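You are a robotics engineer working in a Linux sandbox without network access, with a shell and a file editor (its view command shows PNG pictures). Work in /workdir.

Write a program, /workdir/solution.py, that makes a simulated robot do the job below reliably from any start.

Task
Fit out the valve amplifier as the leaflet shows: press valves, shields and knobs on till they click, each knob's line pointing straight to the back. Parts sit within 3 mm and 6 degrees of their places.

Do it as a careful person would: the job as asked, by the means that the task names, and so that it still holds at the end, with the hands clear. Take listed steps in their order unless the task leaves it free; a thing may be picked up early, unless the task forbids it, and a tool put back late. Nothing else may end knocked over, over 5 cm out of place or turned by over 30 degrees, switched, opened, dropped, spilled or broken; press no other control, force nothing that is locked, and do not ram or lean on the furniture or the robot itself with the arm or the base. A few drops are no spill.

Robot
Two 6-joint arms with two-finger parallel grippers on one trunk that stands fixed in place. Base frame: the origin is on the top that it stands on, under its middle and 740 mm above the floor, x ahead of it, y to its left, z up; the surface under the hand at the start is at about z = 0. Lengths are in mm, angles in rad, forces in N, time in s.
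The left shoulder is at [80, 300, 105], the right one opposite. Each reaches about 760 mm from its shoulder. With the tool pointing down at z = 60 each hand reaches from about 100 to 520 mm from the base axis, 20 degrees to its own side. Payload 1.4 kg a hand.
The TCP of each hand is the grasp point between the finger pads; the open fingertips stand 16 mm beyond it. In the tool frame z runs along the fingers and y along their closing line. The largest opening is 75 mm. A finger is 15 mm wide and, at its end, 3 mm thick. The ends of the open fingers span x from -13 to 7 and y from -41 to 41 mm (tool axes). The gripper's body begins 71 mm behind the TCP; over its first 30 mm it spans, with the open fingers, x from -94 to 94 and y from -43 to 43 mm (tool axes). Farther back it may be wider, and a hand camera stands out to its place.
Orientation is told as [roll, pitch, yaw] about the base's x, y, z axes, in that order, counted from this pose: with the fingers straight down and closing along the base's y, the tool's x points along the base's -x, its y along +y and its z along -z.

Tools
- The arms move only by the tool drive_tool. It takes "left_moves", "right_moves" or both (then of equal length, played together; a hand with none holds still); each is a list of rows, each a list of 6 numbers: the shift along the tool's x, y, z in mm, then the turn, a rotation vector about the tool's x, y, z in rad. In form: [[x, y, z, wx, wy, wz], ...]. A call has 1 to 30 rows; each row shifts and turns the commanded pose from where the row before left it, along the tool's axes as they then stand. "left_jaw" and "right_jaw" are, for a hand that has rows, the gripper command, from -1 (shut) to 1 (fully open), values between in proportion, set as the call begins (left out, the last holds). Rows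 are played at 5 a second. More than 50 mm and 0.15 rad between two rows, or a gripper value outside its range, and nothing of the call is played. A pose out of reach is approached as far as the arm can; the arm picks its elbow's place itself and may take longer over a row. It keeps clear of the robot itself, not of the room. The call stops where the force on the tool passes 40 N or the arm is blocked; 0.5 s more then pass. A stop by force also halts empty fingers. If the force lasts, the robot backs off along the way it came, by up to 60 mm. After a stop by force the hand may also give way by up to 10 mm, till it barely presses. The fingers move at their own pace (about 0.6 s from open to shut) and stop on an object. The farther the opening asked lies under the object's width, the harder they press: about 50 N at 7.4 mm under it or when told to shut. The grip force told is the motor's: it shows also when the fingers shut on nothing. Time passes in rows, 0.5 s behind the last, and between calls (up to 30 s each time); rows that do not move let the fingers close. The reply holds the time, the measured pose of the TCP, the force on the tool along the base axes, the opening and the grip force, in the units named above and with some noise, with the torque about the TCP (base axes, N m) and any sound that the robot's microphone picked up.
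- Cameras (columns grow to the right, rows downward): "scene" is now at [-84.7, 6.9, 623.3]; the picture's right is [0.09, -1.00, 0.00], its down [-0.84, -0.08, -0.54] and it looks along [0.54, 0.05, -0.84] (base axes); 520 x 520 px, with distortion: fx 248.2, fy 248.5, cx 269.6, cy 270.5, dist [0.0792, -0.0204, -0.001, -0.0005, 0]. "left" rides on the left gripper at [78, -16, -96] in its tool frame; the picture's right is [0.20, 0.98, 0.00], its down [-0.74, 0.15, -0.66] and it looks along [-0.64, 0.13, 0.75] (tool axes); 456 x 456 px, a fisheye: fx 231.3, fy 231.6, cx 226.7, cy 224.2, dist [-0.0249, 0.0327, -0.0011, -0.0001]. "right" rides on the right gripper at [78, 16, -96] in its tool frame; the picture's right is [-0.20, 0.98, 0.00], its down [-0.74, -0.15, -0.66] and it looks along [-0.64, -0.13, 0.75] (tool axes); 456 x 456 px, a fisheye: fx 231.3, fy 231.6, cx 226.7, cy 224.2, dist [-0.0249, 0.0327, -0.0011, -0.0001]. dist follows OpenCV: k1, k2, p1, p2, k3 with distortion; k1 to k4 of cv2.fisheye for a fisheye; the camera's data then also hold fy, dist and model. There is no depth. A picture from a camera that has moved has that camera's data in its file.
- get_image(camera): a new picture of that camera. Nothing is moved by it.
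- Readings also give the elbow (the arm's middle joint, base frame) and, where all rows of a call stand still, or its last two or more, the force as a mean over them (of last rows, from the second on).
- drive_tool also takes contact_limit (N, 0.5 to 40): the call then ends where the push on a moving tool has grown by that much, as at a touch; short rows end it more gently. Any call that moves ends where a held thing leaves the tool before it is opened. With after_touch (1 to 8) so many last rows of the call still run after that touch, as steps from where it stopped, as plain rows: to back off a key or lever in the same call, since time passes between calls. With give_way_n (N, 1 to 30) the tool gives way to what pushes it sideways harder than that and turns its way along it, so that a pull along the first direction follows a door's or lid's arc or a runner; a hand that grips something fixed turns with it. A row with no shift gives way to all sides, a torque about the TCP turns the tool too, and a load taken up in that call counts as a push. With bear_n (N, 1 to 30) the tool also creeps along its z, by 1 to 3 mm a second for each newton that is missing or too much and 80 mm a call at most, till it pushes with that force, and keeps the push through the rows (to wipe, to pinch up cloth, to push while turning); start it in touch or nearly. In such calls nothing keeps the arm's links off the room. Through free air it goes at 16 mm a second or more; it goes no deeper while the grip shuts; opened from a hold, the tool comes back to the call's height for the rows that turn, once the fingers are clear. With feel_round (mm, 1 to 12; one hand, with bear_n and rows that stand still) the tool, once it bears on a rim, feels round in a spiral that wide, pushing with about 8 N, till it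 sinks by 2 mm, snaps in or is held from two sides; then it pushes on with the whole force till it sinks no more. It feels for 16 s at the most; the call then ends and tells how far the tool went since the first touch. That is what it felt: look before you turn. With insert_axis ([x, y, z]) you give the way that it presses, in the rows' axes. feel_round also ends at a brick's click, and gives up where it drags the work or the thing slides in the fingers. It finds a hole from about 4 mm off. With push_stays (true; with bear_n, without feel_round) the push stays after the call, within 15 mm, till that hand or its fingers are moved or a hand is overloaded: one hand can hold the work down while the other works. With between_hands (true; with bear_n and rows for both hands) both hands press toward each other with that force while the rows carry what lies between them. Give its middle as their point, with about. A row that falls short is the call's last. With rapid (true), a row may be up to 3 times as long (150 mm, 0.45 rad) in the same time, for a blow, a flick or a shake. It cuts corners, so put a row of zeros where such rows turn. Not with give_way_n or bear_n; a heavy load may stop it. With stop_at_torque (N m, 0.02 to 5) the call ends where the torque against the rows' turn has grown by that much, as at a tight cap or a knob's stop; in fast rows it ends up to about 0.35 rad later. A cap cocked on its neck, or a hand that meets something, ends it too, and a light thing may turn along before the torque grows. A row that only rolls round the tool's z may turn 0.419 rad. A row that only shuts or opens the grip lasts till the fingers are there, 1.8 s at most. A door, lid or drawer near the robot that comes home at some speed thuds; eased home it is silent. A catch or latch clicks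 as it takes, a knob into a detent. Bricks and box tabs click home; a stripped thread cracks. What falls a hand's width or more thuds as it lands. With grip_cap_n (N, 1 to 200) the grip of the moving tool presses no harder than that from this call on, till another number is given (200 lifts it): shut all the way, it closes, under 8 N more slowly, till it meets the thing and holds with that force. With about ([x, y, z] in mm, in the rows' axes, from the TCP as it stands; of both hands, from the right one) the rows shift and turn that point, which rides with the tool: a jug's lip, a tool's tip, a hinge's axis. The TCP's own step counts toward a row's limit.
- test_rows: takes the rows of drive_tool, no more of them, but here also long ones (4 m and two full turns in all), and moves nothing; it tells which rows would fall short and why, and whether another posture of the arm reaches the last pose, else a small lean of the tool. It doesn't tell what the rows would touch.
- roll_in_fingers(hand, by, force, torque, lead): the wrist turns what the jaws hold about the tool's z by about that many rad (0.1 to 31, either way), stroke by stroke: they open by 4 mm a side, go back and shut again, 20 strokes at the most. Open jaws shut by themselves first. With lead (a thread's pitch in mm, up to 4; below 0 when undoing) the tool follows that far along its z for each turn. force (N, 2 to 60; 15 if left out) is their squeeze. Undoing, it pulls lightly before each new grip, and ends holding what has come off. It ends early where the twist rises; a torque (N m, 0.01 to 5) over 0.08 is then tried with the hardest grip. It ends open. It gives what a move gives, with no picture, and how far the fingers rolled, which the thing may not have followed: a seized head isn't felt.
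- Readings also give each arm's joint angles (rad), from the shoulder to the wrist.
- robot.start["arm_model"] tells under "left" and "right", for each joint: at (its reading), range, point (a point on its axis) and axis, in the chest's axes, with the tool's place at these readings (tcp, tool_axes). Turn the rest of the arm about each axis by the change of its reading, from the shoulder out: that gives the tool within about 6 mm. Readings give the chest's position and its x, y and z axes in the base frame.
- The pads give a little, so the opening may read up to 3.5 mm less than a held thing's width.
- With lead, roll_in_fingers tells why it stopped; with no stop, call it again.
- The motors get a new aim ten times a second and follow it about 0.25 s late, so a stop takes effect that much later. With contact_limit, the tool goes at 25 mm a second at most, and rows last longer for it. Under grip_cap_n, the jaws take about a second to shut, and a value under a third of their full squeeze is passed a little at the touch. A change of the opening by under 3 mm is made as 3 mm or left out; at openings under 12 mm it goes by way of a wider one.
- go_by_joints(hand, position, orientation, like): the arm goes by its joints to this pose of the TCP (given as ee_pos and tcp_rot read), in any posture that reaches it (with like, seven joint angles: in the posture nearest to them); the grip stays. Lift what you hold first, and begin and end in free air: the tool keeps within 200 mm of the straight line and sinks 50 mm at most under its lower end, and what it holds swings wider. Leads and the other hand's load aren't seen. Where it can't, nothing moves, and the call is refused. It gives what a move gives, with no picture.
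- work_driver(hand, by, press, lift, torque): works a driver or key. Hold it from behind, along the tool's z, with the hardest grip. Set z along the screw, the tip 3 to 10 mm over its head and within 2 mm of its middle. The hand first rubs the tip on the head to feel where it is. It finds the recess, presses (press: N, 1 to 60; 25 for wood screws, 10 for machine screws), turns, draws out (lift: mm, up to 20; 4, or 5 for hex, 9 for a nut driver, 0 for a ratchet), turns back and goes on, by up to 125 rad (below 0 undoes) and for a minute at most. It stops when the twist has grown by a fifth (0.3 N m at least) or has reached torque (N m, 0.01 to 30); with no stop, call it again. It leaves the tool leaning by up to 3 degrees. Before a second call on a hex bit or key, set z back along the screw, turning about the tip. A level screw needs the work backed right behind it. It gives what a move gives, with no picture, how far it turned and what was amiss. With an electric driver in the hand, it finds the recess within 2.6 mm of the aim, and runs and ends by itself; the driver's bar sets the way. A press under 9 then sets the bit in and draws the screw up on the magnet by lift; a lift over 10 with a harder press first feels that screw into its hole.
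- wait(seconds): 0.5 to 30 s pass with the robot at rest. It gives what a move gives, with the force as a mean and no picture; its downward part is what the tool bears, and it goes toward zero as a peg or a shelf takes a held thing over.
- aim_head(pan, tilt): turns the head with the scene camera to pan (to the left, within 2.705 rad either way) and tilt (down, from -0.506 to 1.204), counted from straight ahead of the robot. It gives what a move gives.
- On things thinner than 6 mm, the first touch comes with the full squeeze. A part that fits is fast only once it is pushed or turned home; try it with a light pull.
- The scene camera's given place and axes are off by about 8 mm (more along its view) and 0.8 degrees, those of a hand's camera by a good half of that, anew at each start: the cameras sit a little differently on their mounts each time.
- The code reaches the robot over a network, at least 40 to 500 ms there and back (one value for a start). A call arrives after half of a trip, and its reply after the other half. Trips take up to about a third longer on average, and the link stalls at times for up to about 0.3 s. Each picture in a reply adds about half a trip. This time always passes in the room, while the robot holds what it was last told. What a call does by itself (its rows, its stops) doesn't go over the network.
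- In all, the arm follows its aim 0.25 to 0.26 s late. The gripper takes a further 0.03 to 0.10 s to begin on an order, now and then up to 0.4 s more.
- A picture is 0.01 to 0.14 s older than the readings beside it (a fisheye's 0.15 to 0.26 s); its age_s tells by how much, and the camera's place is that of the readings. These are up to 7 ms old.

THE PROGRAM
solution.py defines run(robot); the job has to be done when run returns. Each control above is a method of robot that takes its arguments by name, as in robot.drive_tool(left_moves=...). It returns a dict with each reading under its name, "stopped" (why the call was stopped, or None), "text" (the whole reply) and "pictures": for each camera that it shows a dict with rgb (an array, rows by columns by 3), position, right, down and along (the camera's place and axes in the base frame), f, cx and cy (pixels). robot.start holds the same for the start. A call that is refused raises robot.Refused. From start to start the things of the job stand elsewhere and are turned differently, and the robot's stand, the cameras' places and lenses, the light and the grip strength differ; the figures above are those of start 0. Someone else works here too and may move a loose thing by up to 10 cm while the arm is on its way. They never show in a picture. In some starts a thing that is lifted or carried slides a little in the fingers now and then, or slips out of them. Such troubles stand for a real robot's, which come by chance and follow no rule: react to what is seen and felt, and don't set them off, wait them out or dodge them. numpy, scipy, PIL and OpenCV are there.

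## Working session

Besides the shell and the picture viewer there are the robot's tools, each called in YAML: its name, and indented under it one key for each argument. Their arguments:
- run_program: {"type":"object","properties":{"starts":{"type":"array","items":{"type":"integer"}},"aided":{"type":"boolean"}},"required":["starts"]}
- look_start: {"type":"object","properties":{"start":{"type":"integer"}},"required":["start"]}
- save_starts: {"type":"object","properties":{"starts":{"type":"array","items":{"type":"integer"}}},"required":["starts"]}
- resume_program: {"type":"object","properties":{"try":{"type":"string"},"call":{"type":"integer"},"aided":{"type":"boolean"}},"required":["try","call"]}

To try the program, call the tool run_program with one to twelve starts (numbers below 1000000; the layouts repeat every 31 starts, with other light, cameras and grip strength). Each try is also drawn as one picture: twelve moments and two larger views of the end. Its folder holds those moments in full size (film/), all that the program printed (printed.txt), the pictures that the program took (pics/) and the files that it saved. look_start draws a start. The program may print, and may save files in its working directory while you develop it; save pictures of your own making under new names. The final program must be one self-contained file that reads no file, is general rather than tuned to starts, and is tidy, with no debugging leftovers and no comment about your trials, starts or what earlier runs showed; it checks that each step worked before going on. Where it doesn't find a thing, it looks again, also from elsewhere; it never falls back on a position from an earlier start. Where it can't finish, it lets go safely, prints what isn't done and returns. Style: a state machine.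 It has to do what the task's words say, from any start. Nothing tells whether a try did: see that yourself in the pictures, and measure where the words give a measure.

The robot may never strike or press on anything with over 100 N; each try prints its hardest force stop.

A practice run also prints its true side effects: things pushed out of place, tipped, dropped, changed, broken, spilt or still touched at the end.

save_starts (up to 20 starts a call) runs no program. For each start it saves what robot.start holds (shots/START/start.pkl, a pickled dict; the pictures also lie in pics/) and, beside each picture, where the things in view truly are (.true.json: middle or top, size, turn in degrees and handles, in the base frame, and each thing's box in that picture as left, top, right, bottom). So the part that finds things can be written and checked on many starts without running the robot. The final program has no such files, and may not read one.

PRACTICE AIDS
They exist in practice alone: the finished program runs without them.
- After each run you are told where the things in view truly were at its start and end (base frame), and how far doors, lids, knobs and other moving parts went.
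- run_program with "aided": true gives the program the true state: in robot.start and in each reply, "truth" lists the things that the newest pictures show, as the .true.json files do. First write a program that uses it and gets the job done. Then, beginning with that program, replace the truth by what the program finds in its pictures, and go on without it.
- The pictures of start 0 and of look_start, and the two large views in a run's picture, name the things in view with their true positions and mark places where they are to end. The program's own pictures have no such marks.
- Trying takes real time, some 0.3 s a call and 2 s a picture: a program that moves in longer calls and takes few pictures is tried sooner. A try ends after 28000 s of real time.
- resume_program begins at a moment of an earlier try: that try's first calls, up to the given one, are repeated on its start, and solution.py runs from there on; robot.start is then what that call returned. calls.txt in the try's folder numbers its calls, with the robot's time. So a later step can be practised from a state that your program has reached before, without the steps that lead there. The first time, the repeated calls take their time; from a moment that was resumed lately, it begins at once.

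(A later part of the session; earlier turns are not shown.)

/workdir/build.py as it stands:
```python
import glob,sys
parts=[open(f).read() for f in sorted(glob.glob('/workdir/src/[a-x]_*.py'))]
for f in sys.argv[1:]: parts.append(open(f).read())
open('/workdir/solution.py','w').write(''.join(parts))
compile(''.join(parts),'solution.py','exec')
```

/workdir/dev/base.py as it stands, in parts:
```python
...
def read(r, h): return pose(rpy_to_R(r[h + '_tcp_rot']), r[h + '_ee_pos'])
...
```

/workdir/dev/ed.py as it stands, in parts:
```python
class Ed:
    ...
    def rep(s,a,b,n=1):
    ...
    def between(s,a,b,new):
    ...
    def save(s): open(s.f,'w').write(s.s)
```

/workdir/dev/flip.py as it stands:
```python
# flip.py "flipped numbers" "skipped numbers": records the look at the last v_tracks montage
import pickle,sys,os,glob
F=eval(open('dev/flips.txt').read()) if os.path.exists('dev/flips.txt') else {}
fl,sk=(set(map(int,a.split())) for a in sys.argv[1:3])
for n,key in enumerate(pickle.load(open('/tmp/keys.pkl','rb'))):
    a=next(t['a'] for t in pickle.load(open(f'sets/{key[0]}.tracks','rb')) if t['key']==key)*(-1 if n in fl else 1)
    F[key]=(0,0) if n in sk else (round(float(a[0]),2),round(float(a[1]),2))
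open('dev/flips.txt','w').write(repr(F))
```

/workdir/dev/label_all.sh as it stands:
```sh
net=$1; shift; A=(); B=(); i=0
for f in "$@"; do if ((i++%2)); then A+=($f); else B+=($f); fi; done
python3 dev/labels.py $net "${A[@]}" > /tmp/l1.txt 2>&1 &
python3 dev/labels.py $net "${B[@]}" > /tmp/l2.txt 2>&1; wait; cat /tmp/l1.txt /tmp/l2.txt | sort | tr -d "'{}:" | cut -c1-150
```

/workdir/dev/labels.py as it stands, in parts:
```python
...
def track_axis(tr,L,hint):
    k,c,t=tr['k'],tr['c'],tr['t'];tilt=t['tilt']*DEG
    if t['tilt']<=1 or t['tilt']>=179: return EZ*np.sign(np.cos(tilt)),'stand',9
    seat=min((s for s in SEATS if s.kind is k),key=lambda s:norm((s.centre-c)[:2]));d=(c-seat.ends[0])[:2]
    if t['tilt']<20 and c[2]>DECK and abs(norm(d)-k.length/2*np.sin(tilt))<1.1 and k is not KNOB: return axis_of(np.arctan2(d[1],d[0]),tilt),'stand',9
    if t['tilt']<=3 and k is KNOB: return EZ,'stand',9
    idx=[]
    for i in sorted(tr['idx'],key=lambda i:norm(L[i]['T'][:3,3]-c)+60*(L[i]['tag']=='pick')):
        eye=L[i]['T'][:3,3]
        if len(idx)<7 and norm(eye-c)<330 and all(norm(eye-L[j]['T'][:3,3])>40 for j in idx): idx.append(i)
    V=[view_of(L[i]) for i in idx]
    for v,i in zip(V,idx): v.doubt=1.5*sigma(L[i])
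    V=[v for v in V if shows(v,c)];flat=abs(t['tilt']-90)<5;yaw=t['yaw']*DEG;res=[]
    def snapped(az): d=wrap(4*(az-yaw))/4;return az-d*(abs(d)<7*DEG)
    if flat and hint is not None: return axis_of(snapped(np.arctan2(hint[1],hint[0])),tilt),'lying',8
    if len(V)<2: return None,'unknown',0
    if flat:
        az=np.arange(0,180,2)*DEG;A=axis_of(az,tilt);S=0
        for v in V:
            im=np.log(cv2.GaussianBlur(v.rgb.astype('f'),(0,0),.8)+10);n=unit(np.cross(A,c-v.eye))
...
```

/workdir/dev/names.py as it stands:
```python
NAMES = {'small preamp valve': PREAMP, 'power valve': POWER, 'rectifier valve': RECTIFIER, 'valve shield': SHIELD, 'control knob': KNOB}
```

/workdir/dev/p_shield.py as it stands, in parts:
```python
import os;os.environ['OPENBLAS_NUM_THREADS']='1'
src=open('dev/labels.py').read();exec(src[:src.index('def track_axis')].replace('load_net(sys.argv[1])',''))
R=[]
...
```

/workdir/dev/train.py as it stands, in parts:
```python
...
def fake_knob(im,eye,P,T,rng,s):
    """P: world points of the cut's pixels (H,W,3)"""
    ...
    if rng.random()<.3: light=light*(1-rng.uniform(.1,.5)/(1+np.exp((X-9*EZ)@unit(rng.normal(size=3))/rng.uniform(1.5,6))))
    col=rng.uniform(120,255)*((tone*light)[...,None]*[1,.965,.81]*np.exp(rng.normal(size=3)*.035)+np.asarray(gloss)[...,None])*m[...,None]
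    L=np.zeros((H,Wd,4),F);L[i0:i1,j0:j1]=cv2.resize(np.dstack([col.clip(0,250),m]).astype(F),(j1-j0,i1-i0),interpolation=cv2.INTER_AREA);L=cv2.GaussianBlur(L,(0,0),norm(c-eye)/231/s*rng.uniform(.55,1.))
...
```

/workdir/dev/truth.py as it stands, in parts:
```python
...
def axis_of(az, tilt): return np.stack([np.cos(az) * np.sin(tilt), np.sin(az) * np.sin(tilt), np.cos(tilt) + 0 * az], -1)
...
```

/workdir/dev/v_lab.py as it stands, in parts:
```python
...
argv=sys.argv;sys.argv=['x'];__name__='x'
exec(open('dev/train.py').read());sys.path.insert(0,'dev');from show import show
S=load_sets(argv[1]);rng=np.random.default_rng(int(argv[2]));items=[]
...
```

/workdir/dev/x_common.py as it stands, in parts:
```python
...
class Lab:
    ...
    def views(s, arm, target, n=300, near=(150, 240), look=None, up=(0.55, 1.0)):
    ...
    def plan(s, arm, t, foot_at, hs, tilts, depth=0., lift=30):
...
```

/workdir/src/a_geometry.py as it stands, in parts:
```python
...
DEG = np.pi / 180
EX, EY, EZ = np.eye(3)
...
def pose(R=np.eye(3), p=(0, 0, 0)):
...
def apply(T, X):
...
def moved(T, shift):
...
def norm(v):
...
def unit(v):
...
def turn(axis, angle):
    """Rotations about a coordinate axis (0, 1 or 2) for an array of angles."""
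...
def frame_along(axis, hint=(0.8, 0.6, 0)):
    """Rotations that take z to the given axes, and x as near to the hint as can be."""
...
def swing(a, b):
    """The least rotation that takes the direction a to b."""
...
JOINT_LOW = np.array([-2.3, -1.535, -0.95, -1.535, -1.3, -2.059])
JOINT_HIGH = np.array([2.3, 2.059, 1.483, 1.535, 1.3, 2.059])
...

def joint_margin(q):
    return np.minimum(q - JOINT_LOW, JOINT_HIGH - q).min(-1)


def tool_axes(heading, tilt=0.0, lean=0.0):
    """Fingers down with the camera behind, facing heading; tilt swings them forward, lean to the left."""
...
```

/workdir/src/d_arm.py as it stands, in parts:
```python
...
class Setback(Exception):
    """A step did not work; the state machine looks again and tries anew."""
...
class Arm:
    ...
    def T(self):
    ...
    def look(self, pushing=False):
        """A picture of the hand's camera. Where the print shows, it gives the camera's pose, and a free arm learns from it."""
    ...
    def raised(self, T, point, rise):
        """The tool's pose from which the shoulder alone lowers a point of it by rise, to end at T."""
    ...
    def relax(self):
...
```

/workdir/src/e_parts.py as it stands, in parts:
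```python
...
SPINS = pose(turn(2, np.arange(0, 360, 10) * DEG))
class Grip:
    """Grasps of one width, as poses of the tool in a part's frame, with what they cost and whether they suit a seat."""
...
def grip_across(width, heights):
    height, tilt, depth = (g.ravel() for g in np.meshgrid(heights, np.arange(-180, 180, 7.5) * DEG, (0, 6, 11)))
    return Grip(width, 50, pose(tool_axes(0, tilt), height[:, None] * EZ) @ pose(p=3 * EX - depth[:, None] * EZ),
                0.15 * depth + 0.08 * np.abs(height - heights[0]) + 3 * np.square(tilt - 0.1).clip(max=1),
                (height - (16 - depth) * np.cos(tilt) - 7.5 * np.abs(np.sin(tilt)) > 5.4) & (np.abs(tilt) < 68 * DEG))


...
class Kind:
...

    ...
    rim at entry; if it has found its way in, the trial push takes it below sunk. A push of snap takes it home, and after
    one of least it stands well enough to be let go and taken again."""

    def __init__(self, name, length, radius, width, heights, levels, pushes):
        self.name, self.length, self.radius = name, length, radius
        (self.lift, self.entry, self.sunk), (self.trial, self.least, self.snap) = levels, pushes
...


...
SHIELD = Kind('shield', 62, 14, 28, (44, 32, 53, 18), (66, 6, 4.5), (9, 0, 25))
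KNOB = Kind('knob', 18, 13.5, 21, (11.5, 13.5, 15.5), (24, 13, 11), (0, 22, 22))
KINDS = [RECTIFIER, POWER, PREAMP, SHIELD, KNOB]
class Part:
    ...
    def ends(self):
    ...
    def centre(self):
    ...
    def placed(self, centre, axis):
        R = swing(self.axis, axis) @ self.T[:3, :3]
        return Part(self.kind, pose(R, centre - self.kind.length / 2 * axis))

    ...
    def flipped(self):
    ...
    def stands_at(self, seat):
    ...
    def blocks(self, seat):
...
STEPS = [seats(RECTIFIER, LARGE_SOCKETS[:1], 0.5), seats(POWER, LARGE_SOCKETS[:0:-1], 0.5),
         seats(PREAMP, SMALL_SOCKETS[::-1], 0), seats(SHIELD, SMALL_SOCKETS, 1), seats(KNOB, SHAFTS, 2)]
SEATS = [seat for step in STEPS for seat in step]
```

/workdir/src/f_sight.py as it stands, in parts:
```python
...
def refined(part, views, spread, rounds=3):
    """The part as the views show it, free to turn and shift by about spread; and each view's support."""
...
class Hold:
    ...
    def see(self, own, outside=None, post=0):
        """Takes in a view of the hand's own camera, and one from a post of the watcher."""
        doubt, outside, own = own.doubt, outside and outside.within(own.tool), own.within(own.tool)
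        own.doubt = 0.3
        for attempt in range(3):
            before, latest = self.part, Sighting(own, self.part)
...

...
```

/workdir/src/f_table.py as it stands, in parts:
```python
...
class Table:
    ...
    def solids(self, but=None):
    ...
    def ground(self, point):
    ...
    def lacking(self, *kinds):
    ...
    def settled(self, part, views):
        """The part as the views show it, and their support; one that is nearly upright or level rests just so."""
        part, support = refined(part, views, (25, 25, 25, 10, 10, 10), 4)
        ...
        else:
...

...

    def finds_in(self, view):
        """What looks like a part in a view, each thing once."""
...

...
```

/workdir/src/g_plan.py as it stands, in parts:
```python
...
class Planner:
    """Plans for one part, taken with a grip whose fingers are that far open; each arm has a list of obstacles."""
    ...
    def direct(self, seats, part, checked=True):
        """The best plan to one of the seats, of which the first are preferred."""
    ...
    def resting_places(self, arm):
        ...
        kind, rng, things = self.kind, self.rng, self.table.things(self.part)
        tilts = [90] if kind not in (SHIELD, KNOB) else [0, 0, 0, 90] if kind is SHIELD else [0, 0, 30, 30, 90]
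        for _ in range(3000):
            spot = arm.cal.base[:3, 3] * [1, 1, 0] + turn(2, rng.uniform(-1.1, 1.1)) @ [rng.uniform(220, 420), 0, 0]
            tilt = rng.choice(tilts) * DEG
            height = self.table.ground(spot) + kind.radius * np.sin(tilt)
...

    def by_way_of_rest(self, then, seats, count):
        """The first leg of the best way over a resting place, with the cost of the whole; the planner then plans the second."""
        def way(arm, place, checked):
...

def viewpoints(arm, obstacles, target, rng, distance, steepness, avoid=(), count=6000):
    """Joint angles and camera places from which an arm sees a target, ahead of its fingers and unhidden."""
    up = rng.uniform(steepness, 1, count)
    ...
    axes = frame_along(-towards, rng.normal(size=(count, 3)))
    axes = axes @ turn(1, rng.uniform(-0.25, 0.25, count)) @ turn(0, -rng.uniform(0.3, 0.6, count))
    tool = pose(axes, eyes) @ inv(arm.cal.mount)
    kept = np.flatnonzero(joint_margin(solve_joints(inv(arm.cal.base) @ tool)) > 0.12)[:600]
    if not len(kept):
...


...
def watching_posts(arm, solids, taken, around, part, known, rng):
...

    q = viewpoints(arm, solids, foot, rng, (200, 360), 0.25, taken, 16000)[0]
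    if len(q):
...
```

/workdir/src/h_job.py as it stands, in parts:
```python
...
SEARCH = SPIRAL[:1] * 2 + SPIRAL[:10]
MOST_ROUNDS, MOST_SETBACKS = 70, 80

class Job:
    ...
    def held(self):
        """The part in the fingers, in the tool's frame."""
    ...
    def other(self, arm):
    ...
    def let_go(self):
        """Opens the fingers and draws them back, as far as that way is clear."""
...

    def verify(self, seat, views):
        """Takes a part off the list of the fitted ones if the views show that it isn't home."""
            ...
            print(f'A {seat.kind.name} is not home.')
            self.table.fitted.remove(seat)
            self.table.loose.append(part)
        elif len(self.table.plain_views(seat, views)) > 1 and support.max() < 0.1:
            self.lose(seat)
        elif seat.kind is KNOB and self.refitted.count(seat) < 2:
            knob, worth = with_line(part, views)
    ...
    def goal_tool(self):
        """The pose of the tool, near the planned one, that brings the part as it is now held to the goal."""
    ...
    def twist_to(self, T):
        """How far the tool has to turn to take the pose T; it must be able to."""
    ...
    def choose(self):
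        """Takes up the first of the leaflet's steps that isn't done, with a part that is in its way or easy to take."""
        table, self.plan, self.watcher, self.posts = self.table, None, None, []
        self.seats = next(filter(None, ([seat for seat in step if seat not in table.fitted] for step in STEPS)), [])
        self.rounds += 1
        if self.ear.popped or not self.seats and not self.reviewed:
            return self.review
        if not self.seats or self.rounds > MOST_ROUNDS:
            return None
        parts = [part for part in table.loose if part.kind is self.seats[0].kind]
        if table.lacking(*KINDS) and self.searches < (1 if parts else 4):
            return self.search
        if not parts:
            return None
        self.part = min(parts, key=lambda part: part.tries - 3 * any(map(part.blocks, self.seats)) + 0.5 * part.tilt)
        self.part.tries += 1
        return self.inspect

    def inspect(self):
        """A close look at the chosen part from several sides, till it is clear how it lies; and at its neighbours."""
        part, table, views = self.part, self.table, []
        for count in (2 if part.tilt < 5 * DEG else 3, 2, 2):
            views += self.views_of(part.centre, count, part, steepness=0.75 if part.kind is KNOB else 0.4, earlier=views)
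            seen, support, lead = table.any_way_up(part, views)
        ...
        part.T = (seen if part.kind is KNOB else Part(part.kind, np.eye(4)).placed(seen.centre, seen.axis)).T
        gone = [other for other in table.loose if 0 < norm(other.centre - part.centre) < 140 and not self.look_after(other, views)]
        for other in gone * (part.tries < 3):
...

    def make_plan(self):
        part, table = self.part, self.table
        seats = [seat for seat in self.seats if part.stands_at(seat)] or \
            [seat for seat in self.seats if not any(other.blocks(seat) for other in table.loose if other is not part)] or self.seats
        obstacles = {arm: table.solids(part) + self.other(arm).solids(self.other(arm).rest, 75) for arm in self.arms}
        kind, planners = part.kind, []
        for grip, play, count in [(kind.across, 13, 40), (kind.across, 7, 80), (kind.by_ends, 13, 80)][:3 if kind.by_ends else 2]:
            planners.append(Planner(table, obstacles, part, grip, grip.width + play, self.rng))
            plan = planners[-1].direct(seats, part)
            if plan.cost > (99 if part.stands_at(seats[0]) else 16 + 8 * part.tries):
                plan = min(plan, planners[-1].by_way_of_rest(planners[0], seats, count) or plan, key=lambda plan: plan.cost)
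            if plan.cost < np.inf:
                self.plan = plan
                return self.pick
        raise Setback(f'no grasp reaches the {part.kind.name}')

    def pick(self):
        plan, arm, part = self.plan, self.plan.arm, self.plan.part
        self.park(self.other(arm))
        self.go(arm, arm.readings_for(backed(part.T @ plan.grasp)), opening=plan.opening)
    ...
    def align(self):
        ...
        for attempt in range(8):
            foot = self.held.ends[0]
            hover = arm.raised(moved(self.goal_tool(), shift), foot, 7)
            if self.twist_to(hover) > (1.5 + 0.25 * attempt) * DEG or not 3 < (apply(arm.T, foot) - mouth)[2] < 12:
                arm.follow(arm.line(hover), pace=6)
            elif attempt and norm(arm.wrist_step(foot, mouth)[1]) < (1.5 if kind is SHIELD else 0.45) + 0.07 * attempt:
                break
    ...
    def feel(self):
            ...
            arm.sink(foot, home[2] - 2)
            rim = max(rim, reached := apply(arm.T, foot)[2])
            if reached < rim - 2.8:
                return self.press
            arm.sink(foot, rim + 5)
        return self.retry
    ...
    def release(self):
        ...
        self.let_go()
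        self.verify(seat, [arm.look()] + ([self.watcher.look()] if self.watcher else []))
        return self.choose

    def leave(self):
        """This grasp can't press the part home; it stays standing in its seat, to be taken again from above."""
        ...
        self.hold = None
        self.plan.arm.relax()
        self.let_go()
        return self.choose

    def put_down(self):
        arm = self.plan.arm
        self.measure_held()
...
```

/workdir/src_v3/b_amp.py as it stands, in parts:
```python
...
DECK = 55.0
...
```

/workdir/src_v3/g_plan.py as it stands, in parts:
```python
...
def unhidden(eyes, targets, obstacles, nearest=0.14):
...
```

View /tmp/a.png

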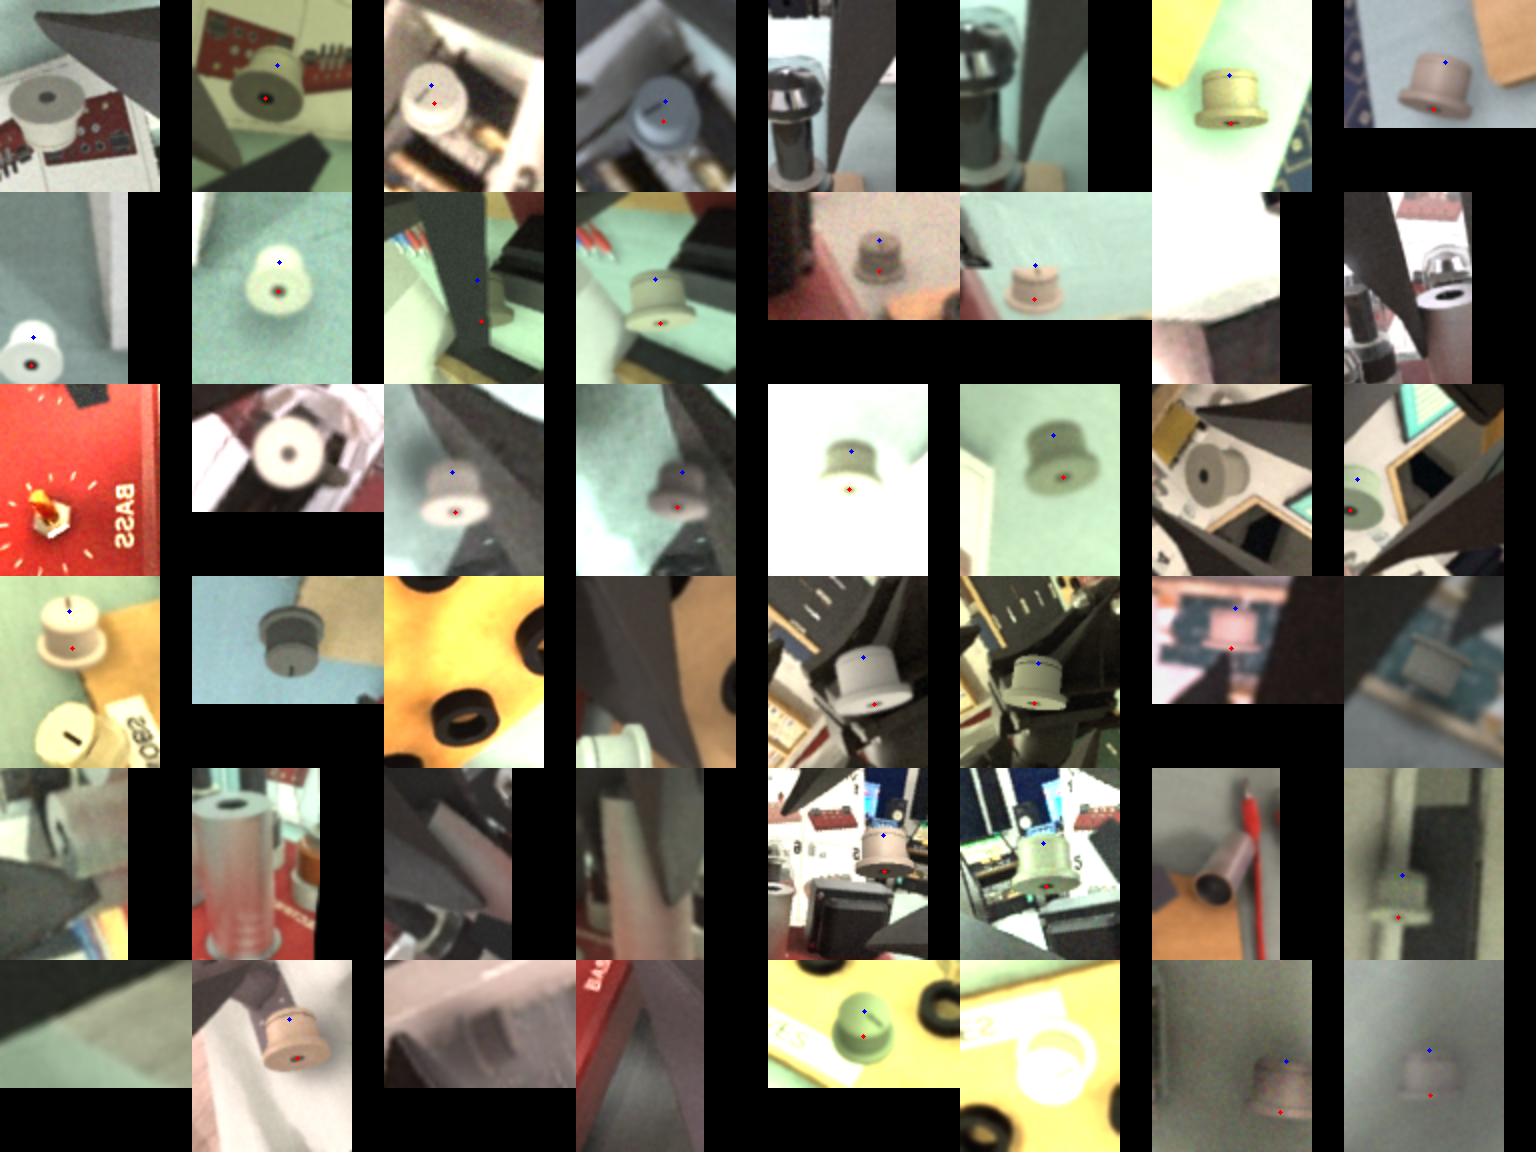

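```bash
cd /workdir && cp -r src src_v4 && python3 - <<'E'
exec(open('dev/ed.py').read())
e=Ed('dev/train.py');e.rep("col=rng.uniform(120,255)","col=rng.uniform(150,300)");e.save()
e=Ed('dev/labels.py');e.rep("    if t['tilt']<=3 and k is KNOB: return EZ,'stand',9\n","    if t['tilt']<=3 and k is KNOB: return EZ,'stand',9\n    if k is KNOB and abs(t['tilt']-98)<3 and name=='025_start62': return axis_of((t['yaw']-90)*DEG,tilt),'lying',9\n");e.save()
e=Ed('src/a_geometry.py')
e.rep('''def joint_margin(q):
    return np.minimum(q - JOINT_LOW, JOINT_HIGH - q).min(-1)''','''def joint_margin(q):
    """The room within the joints' ranges; it also ends where the wrist nears the base axis, over which the arm swings round."""
    upper, fore, hand = np.moveaxis(np.cumsum(q[..., 1:4], -1), -1, 0)
    wrist = 20 + 264 * np.sin(upper) + 245 * np.cos(fore) + 60 * np.sin(fore) + 74 * np.cos(hand)
    return np.minimum(np.minimum(q - JOINT_LOW, JOINT_HIGH - q).min(-1), (wrist - 55) / 300)''')
e.save()
e=Ed('src/g_plan.py')
e.rep('''def viewpoints(arm, obstacles, target, rng, distance, steepness, avoid=(), count=6000):
    """Joint angles and camera places from which an arm sees a target, ahead of its fingers and unhidden."""''','''def viewpoints(arm, obstacles, target, rng, distance, steepness, avoid=(), count=6000, askew=0.25):
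    """Joint angles and camera places from which an arm sees a target unhidden, ahead of its fingers or askew of there."""''')
e.rep("rng.uniform(-0.25, 0.25, count)) @ turn(0, -rng.uniform(0.3, 0.6, count))","rng.uniform(-askew, askew, count)) @ turn(0, -rng.uniform(0.3, 0.35 + askew, count))")
e.rep("> 0.12)[:600]","> 0.12)[:count // 10]")
e.rep("(200, 360), 0.25, taken, 16000)","(200, 380), 0.25, taken, 24000, 0.5)")
e.save()
E
for f in runs/025*; do grep -a -E "^#.* preamp" $f/notes.txt | sed -E 's/.*preamp (\[[^]]*\]).*(NOWATCH)?/&/' | awk '{n=gsub(/RETRY/,"RETRY"); w=index($0,"NOWATCH")>0; printf "%d%s ", n, w?"N":""}'; echo -n "| "; done; echo; python3 dev/t_post.py 26 9 2 | grep -E "layout|prea|shie"
```

```text
0 0 0 | 2N 3N 0 0 | 1 0 0 | 2 3 3 | 0 4 1 | 2 0 2 | 0 0 0 0 0 0 | 0 0 6 | 0 0 0 | 0 1 0 0 | 8N 6N | 0 0 2 0 0 0 0 | 
layout 26 [ 235. -100.    0.]
 prea y -55 l@ 30 own az 158 el 33  n 23 az-107 el 27 d283 ang 79 | n 17 az -59 el 53 d251 ang 88 | 2.8s
 prea y   0 l@ 23 own az-172 el 40  n 15 az-106 el 25 d275 ang 56 | n 10 az-137 el 33 d257 ang 29 | 2.7s
 prea y  55 l@ 52 own az-173 el 18  n101 az -59 el 36 d284 ang 97 | n 96 az-120 el 33 d246 ang 50 | 4.8s
 shie y  55 r@ 68 own az-167 el  4  n658 az  92 el 32 d200 ang 97 | n654 az 149 el 33 d197 ang 50 | 5.0s
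 shie y   0 r@ 68 own az-168 el  7  n377 az 113 el 29 d234 ang 77 | n411 az  24 el 58 d236 ang114 | 3.9s
 shie y -55 r@  7 own az-180 el 56  n219 az  74 el 32 d235 ang 72 | n225 az 137 el 26 d223 ang 43 | 4.2s
layout 9 [ 235. -100.    0.]
 prea y -55 l@ 30 own az 158 el 33  n 31 az -59 el 49 d263 ang 91 | n 20 az-132 el 25 d268 ang 61 | 2.4s
 prea y   0 l@ 23 own az-172 el 40  n 12 az-111 el 33 d261 ang 49 | n 12 az -23 el 38 d307 ang 97 | 2.3s
 prea y  55 l@ 52 own az-173 el 15  n 84 az -65 el 31 d264 ang 98 | n 86 az-123 el 34 d240 ang 49 | 3.6s
 shie y  55 r@ 52 own az-177 el 12  n439 az  13 el 63 d228 ang105 | n438 az 133 el 31 d206 ang 50 | 4.7s
 shie y   0 r@ 68 own az-167 el  4  n393 az 107 el 33 d241 ang 84 | n397 az  35 el 58 d239 ang115 | 4.4s
 shie y -55 r@-45 own az-138 el 82  n240 az  67 el 33 d263 ang 64 | n262 az 131 el 32 d256 ang 59 | 3.4s
layout 2 [ 235. -100.    0.]
 prea y -55 l@ 30 own az 158 el 33  n 29 az-108 el 27 d282 ang 79 | n 25 az -60 el 52 d253 ang 88 | 2.3s
 prea y   0 l@ 23 own az-172 el 40  n 14 az-110 el 31 d266 ang 50 | n 12 az -77 el 33 d247 ang 73 | 2.7s
 prea y  55 r@ 52 own az-177 el 15  n518 az  81 el 39 d238 ang 90 | n491 az 136 el 33 d206 ang 46 | 4.6s
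 shie y  55 r@ 68 own az-167 el -7  n676 az  89 el 31 d195 ang106 | n628 az  22 el 58 d233 ang129 | 4.6s
 shie y -55 r@-45 own az-138 el 82  n313 az 103 el 30 d261 ang 64 | n314 az  58 el 44 d263 ang 54 | 3.1s
 shie y   0 r@ 68 own az-167 el  4  n394 az  86 el 48 d242 ang 98 | n396 az 143 el 32 d192 ang 54 | 3.6s
```

```bash
cd /workdir && python3 - <<'E'
exec(open('dev/ed.py').read())
e=Ed('src/e_parts.py')
e.rep('''    height, tilt, depth = (g.ravel() for g in np.meshgrid(heights, np.arange(-180, 180, 7.5) * DEG, (0, 6, 11)))
    return Grip(width, 50, pose(tool_axes(0, tilt), height[:, None] * EZ) @ pose(p=3 * EX - depth[:, None] * EZ),
                0.15 * depth + 0.08 * np.abs(height - heights[0]) + 3 * np.square(tilt - 0.1).clip(max=1),
                (height - (16 - depth) * np.cos(tilt) - 7.5 * np.abs(np.sin(tilt)) > 5.4) & (np.abs(tilt) < 68 * DEG))''',
'''    """A grasp suits a seat if the fingers stay above the foot and the hand's camera does not see the part end on."""
    height, tilt, depth = (g.ravel() for g in np.meshgrid(heights, np.arange(-180, 180, 7.5) * DEG, (0, 6, 11)))
    end_on = np.abs(np.sin(tilt + 38 * DEG)) < 0.45
    return Grip(width, 50, pose(tool_axes(0, tilt), height[:, None] * EZ) @ pose(p=3 * EX - depth[:, None] * EZ),
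                0.15 * depth + 0.08 * np.abs(height - heights[0]) + 3 * np.square(tilt - 0.1).clip(max=1) + 3 * end_on,
                (height - (16 - depth) * np.cos(tilt) - 7.5 * np.abs(np.sin(tilt)) > 5.4) & (np.abs(tilt) < 68 * DEG) & ~end_on)''')
e.rep('''    one of least it stands well enough to be let go and taken again."""

    def __init__(self, name, length, radius, width, heights, levels, pushes):
        self.name, self.length, self.radius = name, length, radius''','''    one of least it stands well enough to be let go and taken again. On its side, it rests at the tilt lying."""

    def __init__(self, name, length, radius, width, heights, levels, pushes, lying=90):
        self.name, self.length, self.radius, self.lying = name, length, radius, lying * DEG''')
e.rep("(0, 22, 22))","(0, 22, 22), 98)")
e.rep('''        R = swing(self.axis, axis) @ self.T[:3, :3]
        return Part(self.kind, pose(R, centre - self.kind.length / 2 * axis))''','''        R = swing(self.axis, axis) @ self.T[:3, :3] if self.axis @ axis > -0.99 else frame_along(axis)
        return Part(self.kind, pose(R, centre - self.kind.length / 2 * axis))''')
e.save()
e=Ed('src/f_table.py')
e.between('''        """The part as the views show it, and their support; one that is nearly''','''    def finds_in(''','''        """The part as the views show it, and their support; one that nearly rests on an end or on its side does just so."""
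        part, support = refined(part, views, (25, 25, 25, 10, 10, 10), 4)
        kind, floor = part.kind, self.ground(part.centre)
        for tilt, within in ((0, 7), (kind.lying, 4.6), (np.pi, 7)):
            axis = unit(part.axis * [1, 1, 0]) * np.sin(tilt) + EZ * np.cos(tilt)
            height = floor + max(kind.length / 2 * abs(axis[2]), kind.radius * np.sin(tilt) + kind.length / 2 * axis[2])
            if abs(part.tilt - tilt) < (13 if kind is KNOB else within) * DEG and floor < DECK and abs(part.centre[2] - height) < 6:
                return refined(part.placed([*part.centre[:2], height], axis), views, (0.05, 0.05, 10, 5, 5, 0.05), 1)
        return part, support

    def any_way_up(self, part, views):
        """Like settled, but a part that isn't upright is also tried end for end, and a doubtful knob in all its ways to rest.

        Also tells by how much support the best way beats any that is unlike it."""
        ways = [self.settled(part, views)]
        part, support = ways[0]
        if part.tilt > 40 * DEG:
            ways.append(self.settled(part.flipped(), views))
        if part.kind is KNOB and (part.tilt > 1 * DEG or support.sum() < 0.5 * len(support)):
            guesses = [part.placed(part.centre, axis) for axis in (-EZ, *SPINS[::6, :3, 0])]
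            likeliest = max(guesses, key=lambda guess: refined(guess, views[:4], (25, 25, 25, 5, 5, 5), 1)[1].sum())
            ways += [self.settled(guess, views) for guess in (part.placed(part.centre, EZ), likeliest)]
        part, support = max(ways, key=lambda way: way[1].sum())
        return part, support, support.sum() - max([0] + [s.sum() for other, s in ways if other.axis @ part.axis < 0.7])

''')
e.save()
e=Ed('src/f_sight.py')
e.rep('''        """Takes in a view of the hand's own camera, and one from a post of the watcher."""
        doubt, outside, own = own.doubt, outside and outside.within(own.tool), own.within(own.tool)
        own.doubt = 0.3
''','''        """Takes in a view of the hand's own camera, and one from a post of the watcher; a view end on alone tells nothing."""
        doubt, outside, own = own.doubt, outside and outside.within(own.tool), own.within(own.tool)
        own.doubt = 0.3
        if not outside and norm(np.cross(unit(own.eye - self.part.centre), self.part.axis)) < 0.33:
            return
''')
e.save()
e=Ed('src/g_plan.py')
e.rep('''        tilts = [90] if kind not in (SHIELD, KNOB) else [0, 0, 0, 90] if kind is SHIELD else [0, 0, 30, 30, 90]''','''        tilts = {SHIELD: [0, 0, 0], KNOB: [0, 0, 30 * DEG, 40 * DEG]}.get(kind, []) + [kind.lying]''')
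e.rep("tilt = rng.choice(tilts) * DEG","tilt = rng.choice(tilts)")
e.save()
e=Ed('h')
e.between('''        """Takes up the first of the leaflet's steps''','''    def inspect(self):''','''        """Takes up the first of the leaflet's steps that isn't done, with a part that is in its way or easy to take."""
        table, self.plan, self.watcher, self.posts = self.table, None, None, []
        self.seats = next(filter(None, ([seat for seat in step if seat not in table.fitted] for step in STEPS)), [])
        self.rounds += 1
        if self.ear.popped or not self.seats and not self.reviewed:
            return self.review
        if not self.seats or self.rounds > MOST_ROUNDS:
            return None
        parts = [part for part in table.loose if part.kind is not self.seats[0].kind and any(map(part.blocks, self.seats))] or \\
            [part for part in table.loose if part.kind is self.seats[0].kind]
        if table.lacking(*KINDS) and self.searches < (1 if parts else 4):
            return self.search
        if all(part.tries >= MOST_TRIES for part in parts):
            return None
        self.part = min(parts, key=lambda part: part.tries - 3 * any(map(part.blocks, self.seats)) + 0.5 * part.tilt)
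        self.part.tries += 1
        return self.inspect

''')
e.rep("MOST_ROUNDS, MOST_SETBACKS = 70, 80","MOST_TRIES, MOST_ROUNDS, MOST_SETBACKS = 12, 70, 80")
e.rep("steepness=0.75 if part.kind is KNOB else 0.4, earlier=views)","steepness=steepness, earlier=views)")
e.rep('''        part, table, views = self.part, self.table, []
        for count''','''        part, table, views = self.part, self.table, []
        steepness = 0.75 if part.kind is KNOB and part.tilt < 45 * DEG else 0.4
        for count''')
e.rep("if 0 < norm(other.centre - part.centre) < 140","if 12 < norm(other.centre - part.centre) < 140")
e.between('''    def make_plan(self):''','''    def pick(self):''','''    def make_plan(self):
        """Straight to a seat, or over a resting place: always so for a part that is only in the way, or whose line is hidden."""
        part, table, kind, planners = self.part, self.table, self.part.kind, []
        free = [seat for seat in SEATS if seat.kind is kind and seat not in table.fitted]
        seats = [seat for seat in free if part.stands_at(seat)] or \\
            [seat for seat in free if not any(other.blocks(seat) for other in table.loose if other is not part)] or free
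        aside = kind is not self.seats[0].kind or kind is KNOB and part.tilt > 45 * DEG
        obstacles = {arm: table.solids(part) + self.other(arm).solids(self.other(arm).rest, 75) for arm in self.arms}
        for grip, play, count in [(kind.across, 13, 40), (kind.across, 7, 80), (kind.by_ends, 13, 80)][:3 if kind.by_ends else 2]:
            planners.append(Planner(table, obstacles, part, grip, grip.width + play, self.rng))
            plans = [] if aside else [planners[-1].direct(seats, part)]
            if aside or plans[0].cost > (99 if part.stands_at(seats[0]) else 16 + 8 * part.tries):
                plans.append(planners[-1].by_way_of_rest(planners[0], seats, count))
            self.plan = min((plan for plan in plans if plan and plan.cost < np.inf), key=lambda plan: plan.cost, default=None)
            if self.plan:
                return self.pick
        raise Setback(f'no grasp reaches the {kind.name}')

''')
e.rep('''            foot = self.held.ends[0]
            hover = arm.raised(moved(self.goal_tool(), shift), foot, 7)
            if self.twist_to(hover) > (1.5 + 0.25 * attempt) * DEG or not 3 < (apply(arm.T, foot) - mouth)[2] < 12:''','''            foot = self.held.ends[0]
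            hover, height = arm.raised(moved(self.goal_tool(), shift), foot, 7), (apply(arm.T, foot) - mouth)[2]
            if attempt > 2 and height > 18:
                raise Setback(f'the {kind.name} is held up above its seat')
            if self.twist_to(hover) > (1.5 + 0.25 * attempt) * DEG or not 3 < height < 12:''')
e.rep('''            rim = max(rim, reached := apply(arm.T, foot)[2])
''','''            rim = max(rim, reached := apply(arm.T, foot)[2])
            if rim > home[2] + SHIELD.entry + 6:
                raise Setback('the shield is held up above its seat')
''')
e.rep('''        self.verify(seat, [arm.look()] + ([self.watcher.look()] if self.watcher else []))
        return self.choose
''','''        self.verify(seat, [arm.look()] + ([self.watcher.look()] if self.watcher else []))
        self.mind_valve(seat)
        return self.choose
''')
e.rep('''        self.plan.arm.relax()
        self.let_go()
        return self.choose

    def put_down''','''        self.plan.arm.relax()
        self.let_go()
        self.mind_valve(self.plan.seat)
        return self.choose

    def put_down''')
e.rep('''    def verify(self, seat, views):''','''    def unfit(self, seat, part):
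        self.table.fitted.remove(seat)
        self.table.loose.append(part)
        self.refitted.append(seat)

    def mind_valve(self, shield):
        """A pop under a shield may have come from the valve, which can't be seen there; then both count as loose."""
        if self.ear.popped and shield.kind is SHIELD:
            for seat in [seat for seat in self.table.fitted if seat.blocks(shield)]:
                self.unfit(seat, Part(seat.kind, seat.T))

    def verify(self, seat, views):''')
e.rep('''            self.table.fitted.remove(seat)
            self.table.loose.append(part)
        elif len''','''            self.unfit(seat, part)
        elif len''')
e.rep('''                self.table.fitted.remove(seat)
                self.table.loose.append(knob)
                self.refitted.append(seat)
''','''                self.unfit(seat, knob)
''')
e.rep("self.refitted.count(seat) < 2","self.refitted.count(seat) < 3")
e.save()
E
cat dev/ed.py; tail -1 data/net2.log; python3 dev/t_plan.py 0 31 17 48 2 3
```

```text
class Ed:
    def __init__(s,f): s.f=f if '/' in f else next(iter(__import__('glob').glob(f'/workdir/src/{f}_*.py')));s.s=open(s.f).read()
    def rep(s,a,b,n=1):
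        assert s.s.count(a)==n or n==0 and a in s.s,(s.f,s.s.count(a),a);s.s=s.s.replace(a,b);return s
    def between(s,a,b,new):
        i=s.s.index(a);j=s.s.index(b,i) if b else len(s.s);s.s=s.s[:i]+new+s.s[j:];return s
    def save(s): open(s.f,'w').write(s.s)
24000 4247s ce 0.206 err 1.20 pooled [0.93 1.34 1.04 1.43]
0: shiL(r22@112 rest90) shiL(r23@68 weak18) shiL(r18@52) shiL(r23@52 weak21) knoL(r89@-120 rest98) knoL(r15@82 rest40) 13 legs 18 12s
31: shiL(r19@-45 rest0) shiL(l38@135 rest90) shiL(r12@52) shiL(l25@60 weak18) knoL(r14@75 rest30) 13 legs 17 13s
17: preL(l14@60) preL(r29@-68 rest90) preL(r15@60) shiL(r17@52) shiL(r22@60 weak13) kno(r12@-23 rest0) 13 legs 16 10s
48: preL(l14@60) preL(r30@112 rest90) preL(r15@60) shiL(r29@-98 rest90) shiL(r32@-112 rest90) shiL(r23@60 weak19) shiL(r24@68 weak17) kno(r12@-23 rest0) 13 legs 19 14s
2: preL(r33@-52 rest90) preL(r18@52) shiL(r28@68 weak19) shiL(r31@-180 rest90 ENDS) shiL(r15@-45 rest0) shiL(r24@60 weak20) 13 legs 18 13s
3: preL(l20@-90 rest90) preL(l15@60) shiL(l35@-90 rest90) shiL(r24@-75 rest90) shiL(r20@68 rest0) shiL(r20@52) shiL(l24@60 weak19) 13 legs 18 17s
```

```bash
cd /workdir && time bash dev/label_all.sh net2 data/025*.log && python3 dev/v_tracks.py 0 7 '025*'
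```

```text
025_start62 538 stand 5772, unknown 147, lying 729, held 346 weight 293 sd [0.51 0.84] lying 5 unsure 1 14s
025_start64 417 lying 772, stand 4226, held 246, unknown 6 weight 248 sd [0.28 0.46] lying 6 unsure 2 12s
025_start65 571 lying 1511, stand 5765, held 145, unknown 2 weight 404 sd [0.42 0.85] lying 6 unsure 2 18s
025_start66 376 stand 3599, lying 697, unknown 233, held 233 weight 224 sd [0.51 0.7 ] lying 4 unsure 1 11s
025_start68 337 stand 3172, lying 824, held 192 weight 219 sd [0.34 0.85] lying 4 unsure 0 8s
025_start69 334 lying 792, stand 3147, held 186 weight 223 sd [0.31 0.52] lying 4 unsure 0 8s
025_start72 332 stand 3352, lying 701, unknown 10, held 149 weight 254 sd [0.38 1.02] lying 6 unsure 3 11s
025_start77 375 stand 3546, lying 701, unknown 232, held 220 weight 238 sd [0.46 0.85] lying 3 unsure 0 11s
025_start78 327 stand 3546, lying 546, held 156, unknown 3 weight 248 sd [0.46 0.87] lying 5 unsure 2 10s
025_start85 383 stand 3829, lying 863, held 205, unknown 7 weight 251 sd [0.41 1.37] lying 6 unsure 2 10s
025_start88 232 lying 464, stand 1891, unknown 470, held 152 weight 104 sd [0.25 0.74] lying 4 unsure 4 6s
025_start91 309 stand 3297, lying 391, unknown 179, held 150 weight 230 sd [0.34 0.66] lying 4 unsure 2 14s
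19
real	1m8.738s
user	1m52.201s
sys	0m23.095s
```

View /tmp/a.png

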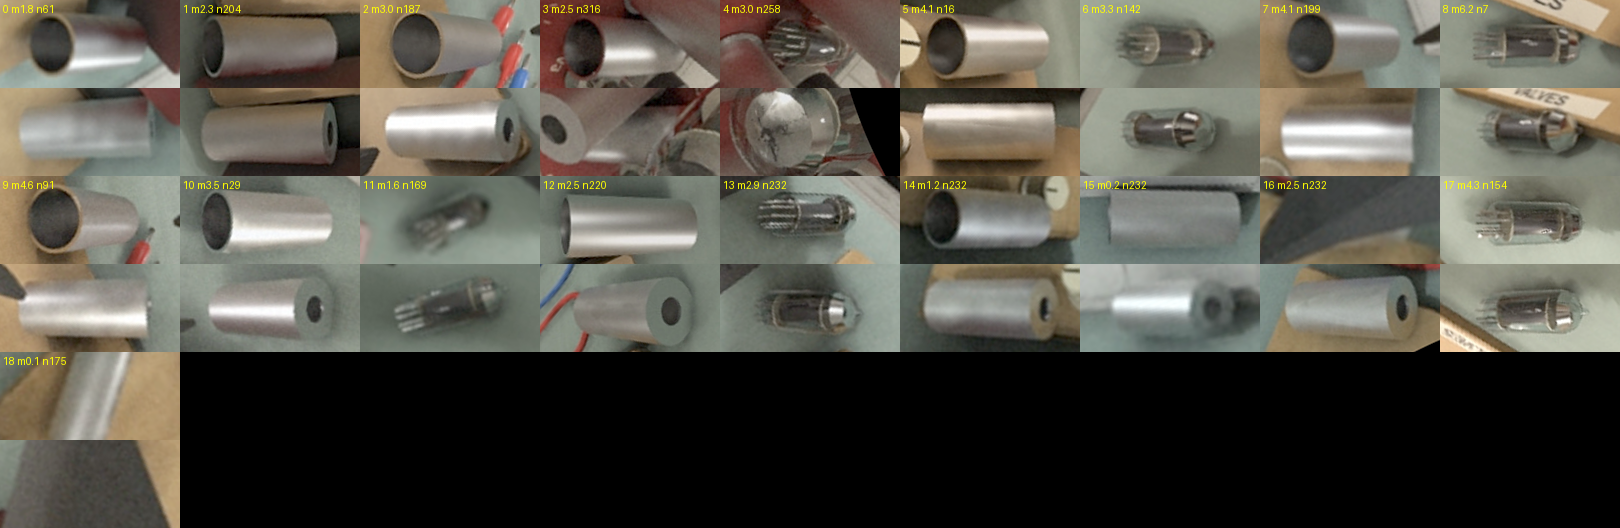

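```bash
cd /workdir && python3 dev/flip.py "" "11 18" && bash dev/label_all.sh net2 data/025*.log | tail -3; sed -n 1,30p dev/t_hold.py | cut -c1-220; (python3 dev/t_hold.py net1 data/025*.log > /tmp/h1.txt 2>&1 & python3 dev/t_hold.py net2 data/025*.log > /tmp/h2.txt 2>&1; wait); tail -8 /tmp/h1.txt /tmp/h2.txt
```

```text
025_start85 383 stand 3829, unknown 176, lying 694, held 205 weight 251 sd [0.41 1.37] lying 6 unsure 2 9s
025_start88 232 lying 928, stand 1891, held 152, unknown 6 weight 104 sd [0.25 0.74] lying 4 unsure 4 7s
025_start91 309 stand 3297, lying 391, unknown 179, held 150 weight 230 sd [0.34 0.66] lying 4 unsure 2 11s
# usage: t_hold.py net logs... : replays Hold on logged pictures; V=1 prints each
import os;os.environ['OPENBLAS_NUM_THREADS']='1'
src=open('dev/labels.py').read();exec(src[:src.index('def track_axis')])
if os.environ.get('X'): exec(open(os.environ['X']).read())
R=[];V=os.environ.get('V')
for f in sys.argv[2:]:
    L=read_log(f)
    for s in holds(L):
        k=s['kind'];h=Hold(Part(k,s['T0']));eye=np.zeros(3);post=0;n=0
        for o in s['obs'][:int(os.environ.get('N',14))]:
            if not o['idx']: continue
            e=L[o['idx'][0]];own=view_of(e);w=next((L[i] for i in o['idx'] if L[i]['cam']!=e['cam']),None);out=w and view_of(w)
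            if w and norm(out.eye-eye)>20: post+=1;eye=out.eye
            if e['pushing']: h.loosen(3,1.2)
            h.see(own,out,post);p=h.aimed.changed(own.tool)
            if 'a' in o:
                true=Part(k,np.eye(4)).placed(o['c'] if o['s']>.8 else apply(o['tool'],o['m']).clip(o['c']-.5,o['c']+.5),o['tool'][:3,:3]@o['a'])
                r=[KINDS.index(k),bool(w),e['pushing'],o['sd'],norm((p.centre-true.centre)[:2]),abs(p.centre-true.centre)[2],abs(p.tilt/DEG-o['t']['tilt']),norm((p.ends[0]-true.ends[0])[:2]),e['patches'],e['tag']=='align
                if V: print(os.path.basename(f)[:-4],o['idx'],k.name[:6],e['tag'],e['patches'],w and w['patches'],'c',(p.centre-true.centre).round(1),'foot',(p.ends[0]-true.ends[0]).round(1),f"t{p.tilt/DEG:.1f}/{o['t']['
R=np.array(R,float)
for i,k in enumerate(KINDS):
    r=R[(R[:,0]==i)&(R[:,9]>0)]
    if len(r): print(k.name[:6],len(r),'centre xy',np.percentile(r[:,4],[50,90]),'z',np.percentile(r[:,5],[50,90]),'tilt',np.percentile(r[:,6],[50,90]),'foot',(r[:,3]<1.6).sum(),np.percentile(np.r_[r[r[:,3]<1.6,7],0],[50
tail: option used in invalid context -- 8
```

```bash
cd /workdir && cat /tmp/h1.txt /tmp/h2.txt | cut -c1-220; ls sets/*.idx | wc -l; head -2 data/net2.log; python3 dev/embed.py net2 6; nohup python3 dev/train.py net3 '*' 24000 0.004 data/net2.npy > data/net3.log 2>&1 &
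sleep 1; grep -a "train.py net2" ~/.bash_history /tmp/bash_jobs*/*/cmd* 2>/dev/null | head -3
```

```text
rectif 39 centre xy [0.92 1.66] z [0.39 1.23] tilt [0.37 1.25] foot 39 [0.8  1.61]
power  81 centre xy [0.69 1.25] z [0.42 0.85] tilt [0.47 1.19] foot 81 [0.6  1.08]
preamp 129 centre xy [1.27 2.6 ] z [0.62 1.3 ] tilt [1.06 3.  ] foot 129 [1.35 2.97]
shield 84 centre xy [1.04 2.31] z [0.85 2.08] tilt [0.77 2.23] foot 84 [1.56 3.52]
knob 120 centre xy [0.56 1.59] z [0.37 1.22] tilt [  0.66 152.75] foot 118 [0.48 1.52]
rectif 39 centre xy [0.69 1.53] z [0.38 0.92] tilt [0.51 1.2 ] foot 39 [0.78 1.38]
power  81 centre xy [0.73 1.29] z [0.41 0.9 ] tilt [0.47 1.  ] foot 81 [0.63 1.06]
preamp 129 centre xy [1.07 2.61] z [0.7  1.43] tilt [0.99 2.99] foot 129 [1.44 2.93]
shield 84 centre xy [0.92 2.33] z [0.77 1.76] tilt [0.64 1.92] foot 84 [1.29 2.94]
knob 120 centre xy [0.64 1.73] z [0.41 1.27] tilt [  0.56 151.73] foot 118 [0.7  1.47]
42
17560 10831.519963855593
100 15s ce 0.203 err 1.22 pooled [0.97 1.42 1.07 1.55]
163654
```

```bash
cd /workdir && cat data/net2.log | head -5; python3 build.py dev/names.py dev/spy.py && (nohup python3 dev/t_plan.py $(seq 0 61) > /tmp/plan.txt 2>&1 &) ; python3 dev/t_insp.py 2>&1 | tail -1; head -12 dev/t_insp.py | cut -c1-250
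```

```text
17560 10831.519963855593
100 15s ce 0.203 err 1.22 pooled [0.97 1.42 1.07 1.55]
2000 341s ce 0.249 err 1.40 pooled [1.07 1.61 1.19 1.62]
4000 606s ce 0.273 err 1.45 pooled [1.1  1.64 1.22 1.68]
6000 1438s ce 0.276 err 1.45 pooled [1.08 1.66 1.2  1.7 ]
IndexError: list index out of range
import os;os.environ['OPENBLAS_NUM_THREADS']='1'
exec(open('dev/lib.py').read()); exec(open('dev/truth.py').read());load_net(sys.argv[1])
G=[]
for f in sys.argv[2:]:
    name=os.path.basename(f)[:-4];L=read_log(f);S=pickle.load(open(f'sets/{name}.idx','rb'));cur=[];seen=[]
    for i,e in enumerate(L):
        if e['tag']=='inspect': cur.append(i)
        elif cur:
            j=next((j for j in range(i,min(i+4,len(L))) if L[j]['tag']=='pick'),None)
            if j is not None:
                tip=apply(L[j]['tool'],48*EZ);l=min(S[cur[-1]]['labs'],key=lambda l:norm(l['c']-tip))
                if l['a'] is not None and abs(l['c'][1])>150 and all(norm(l['c']-c)>3 for c in seen): seen.append(l['c']);G.append(([L[k] for k in cur[-3:]],l))
```

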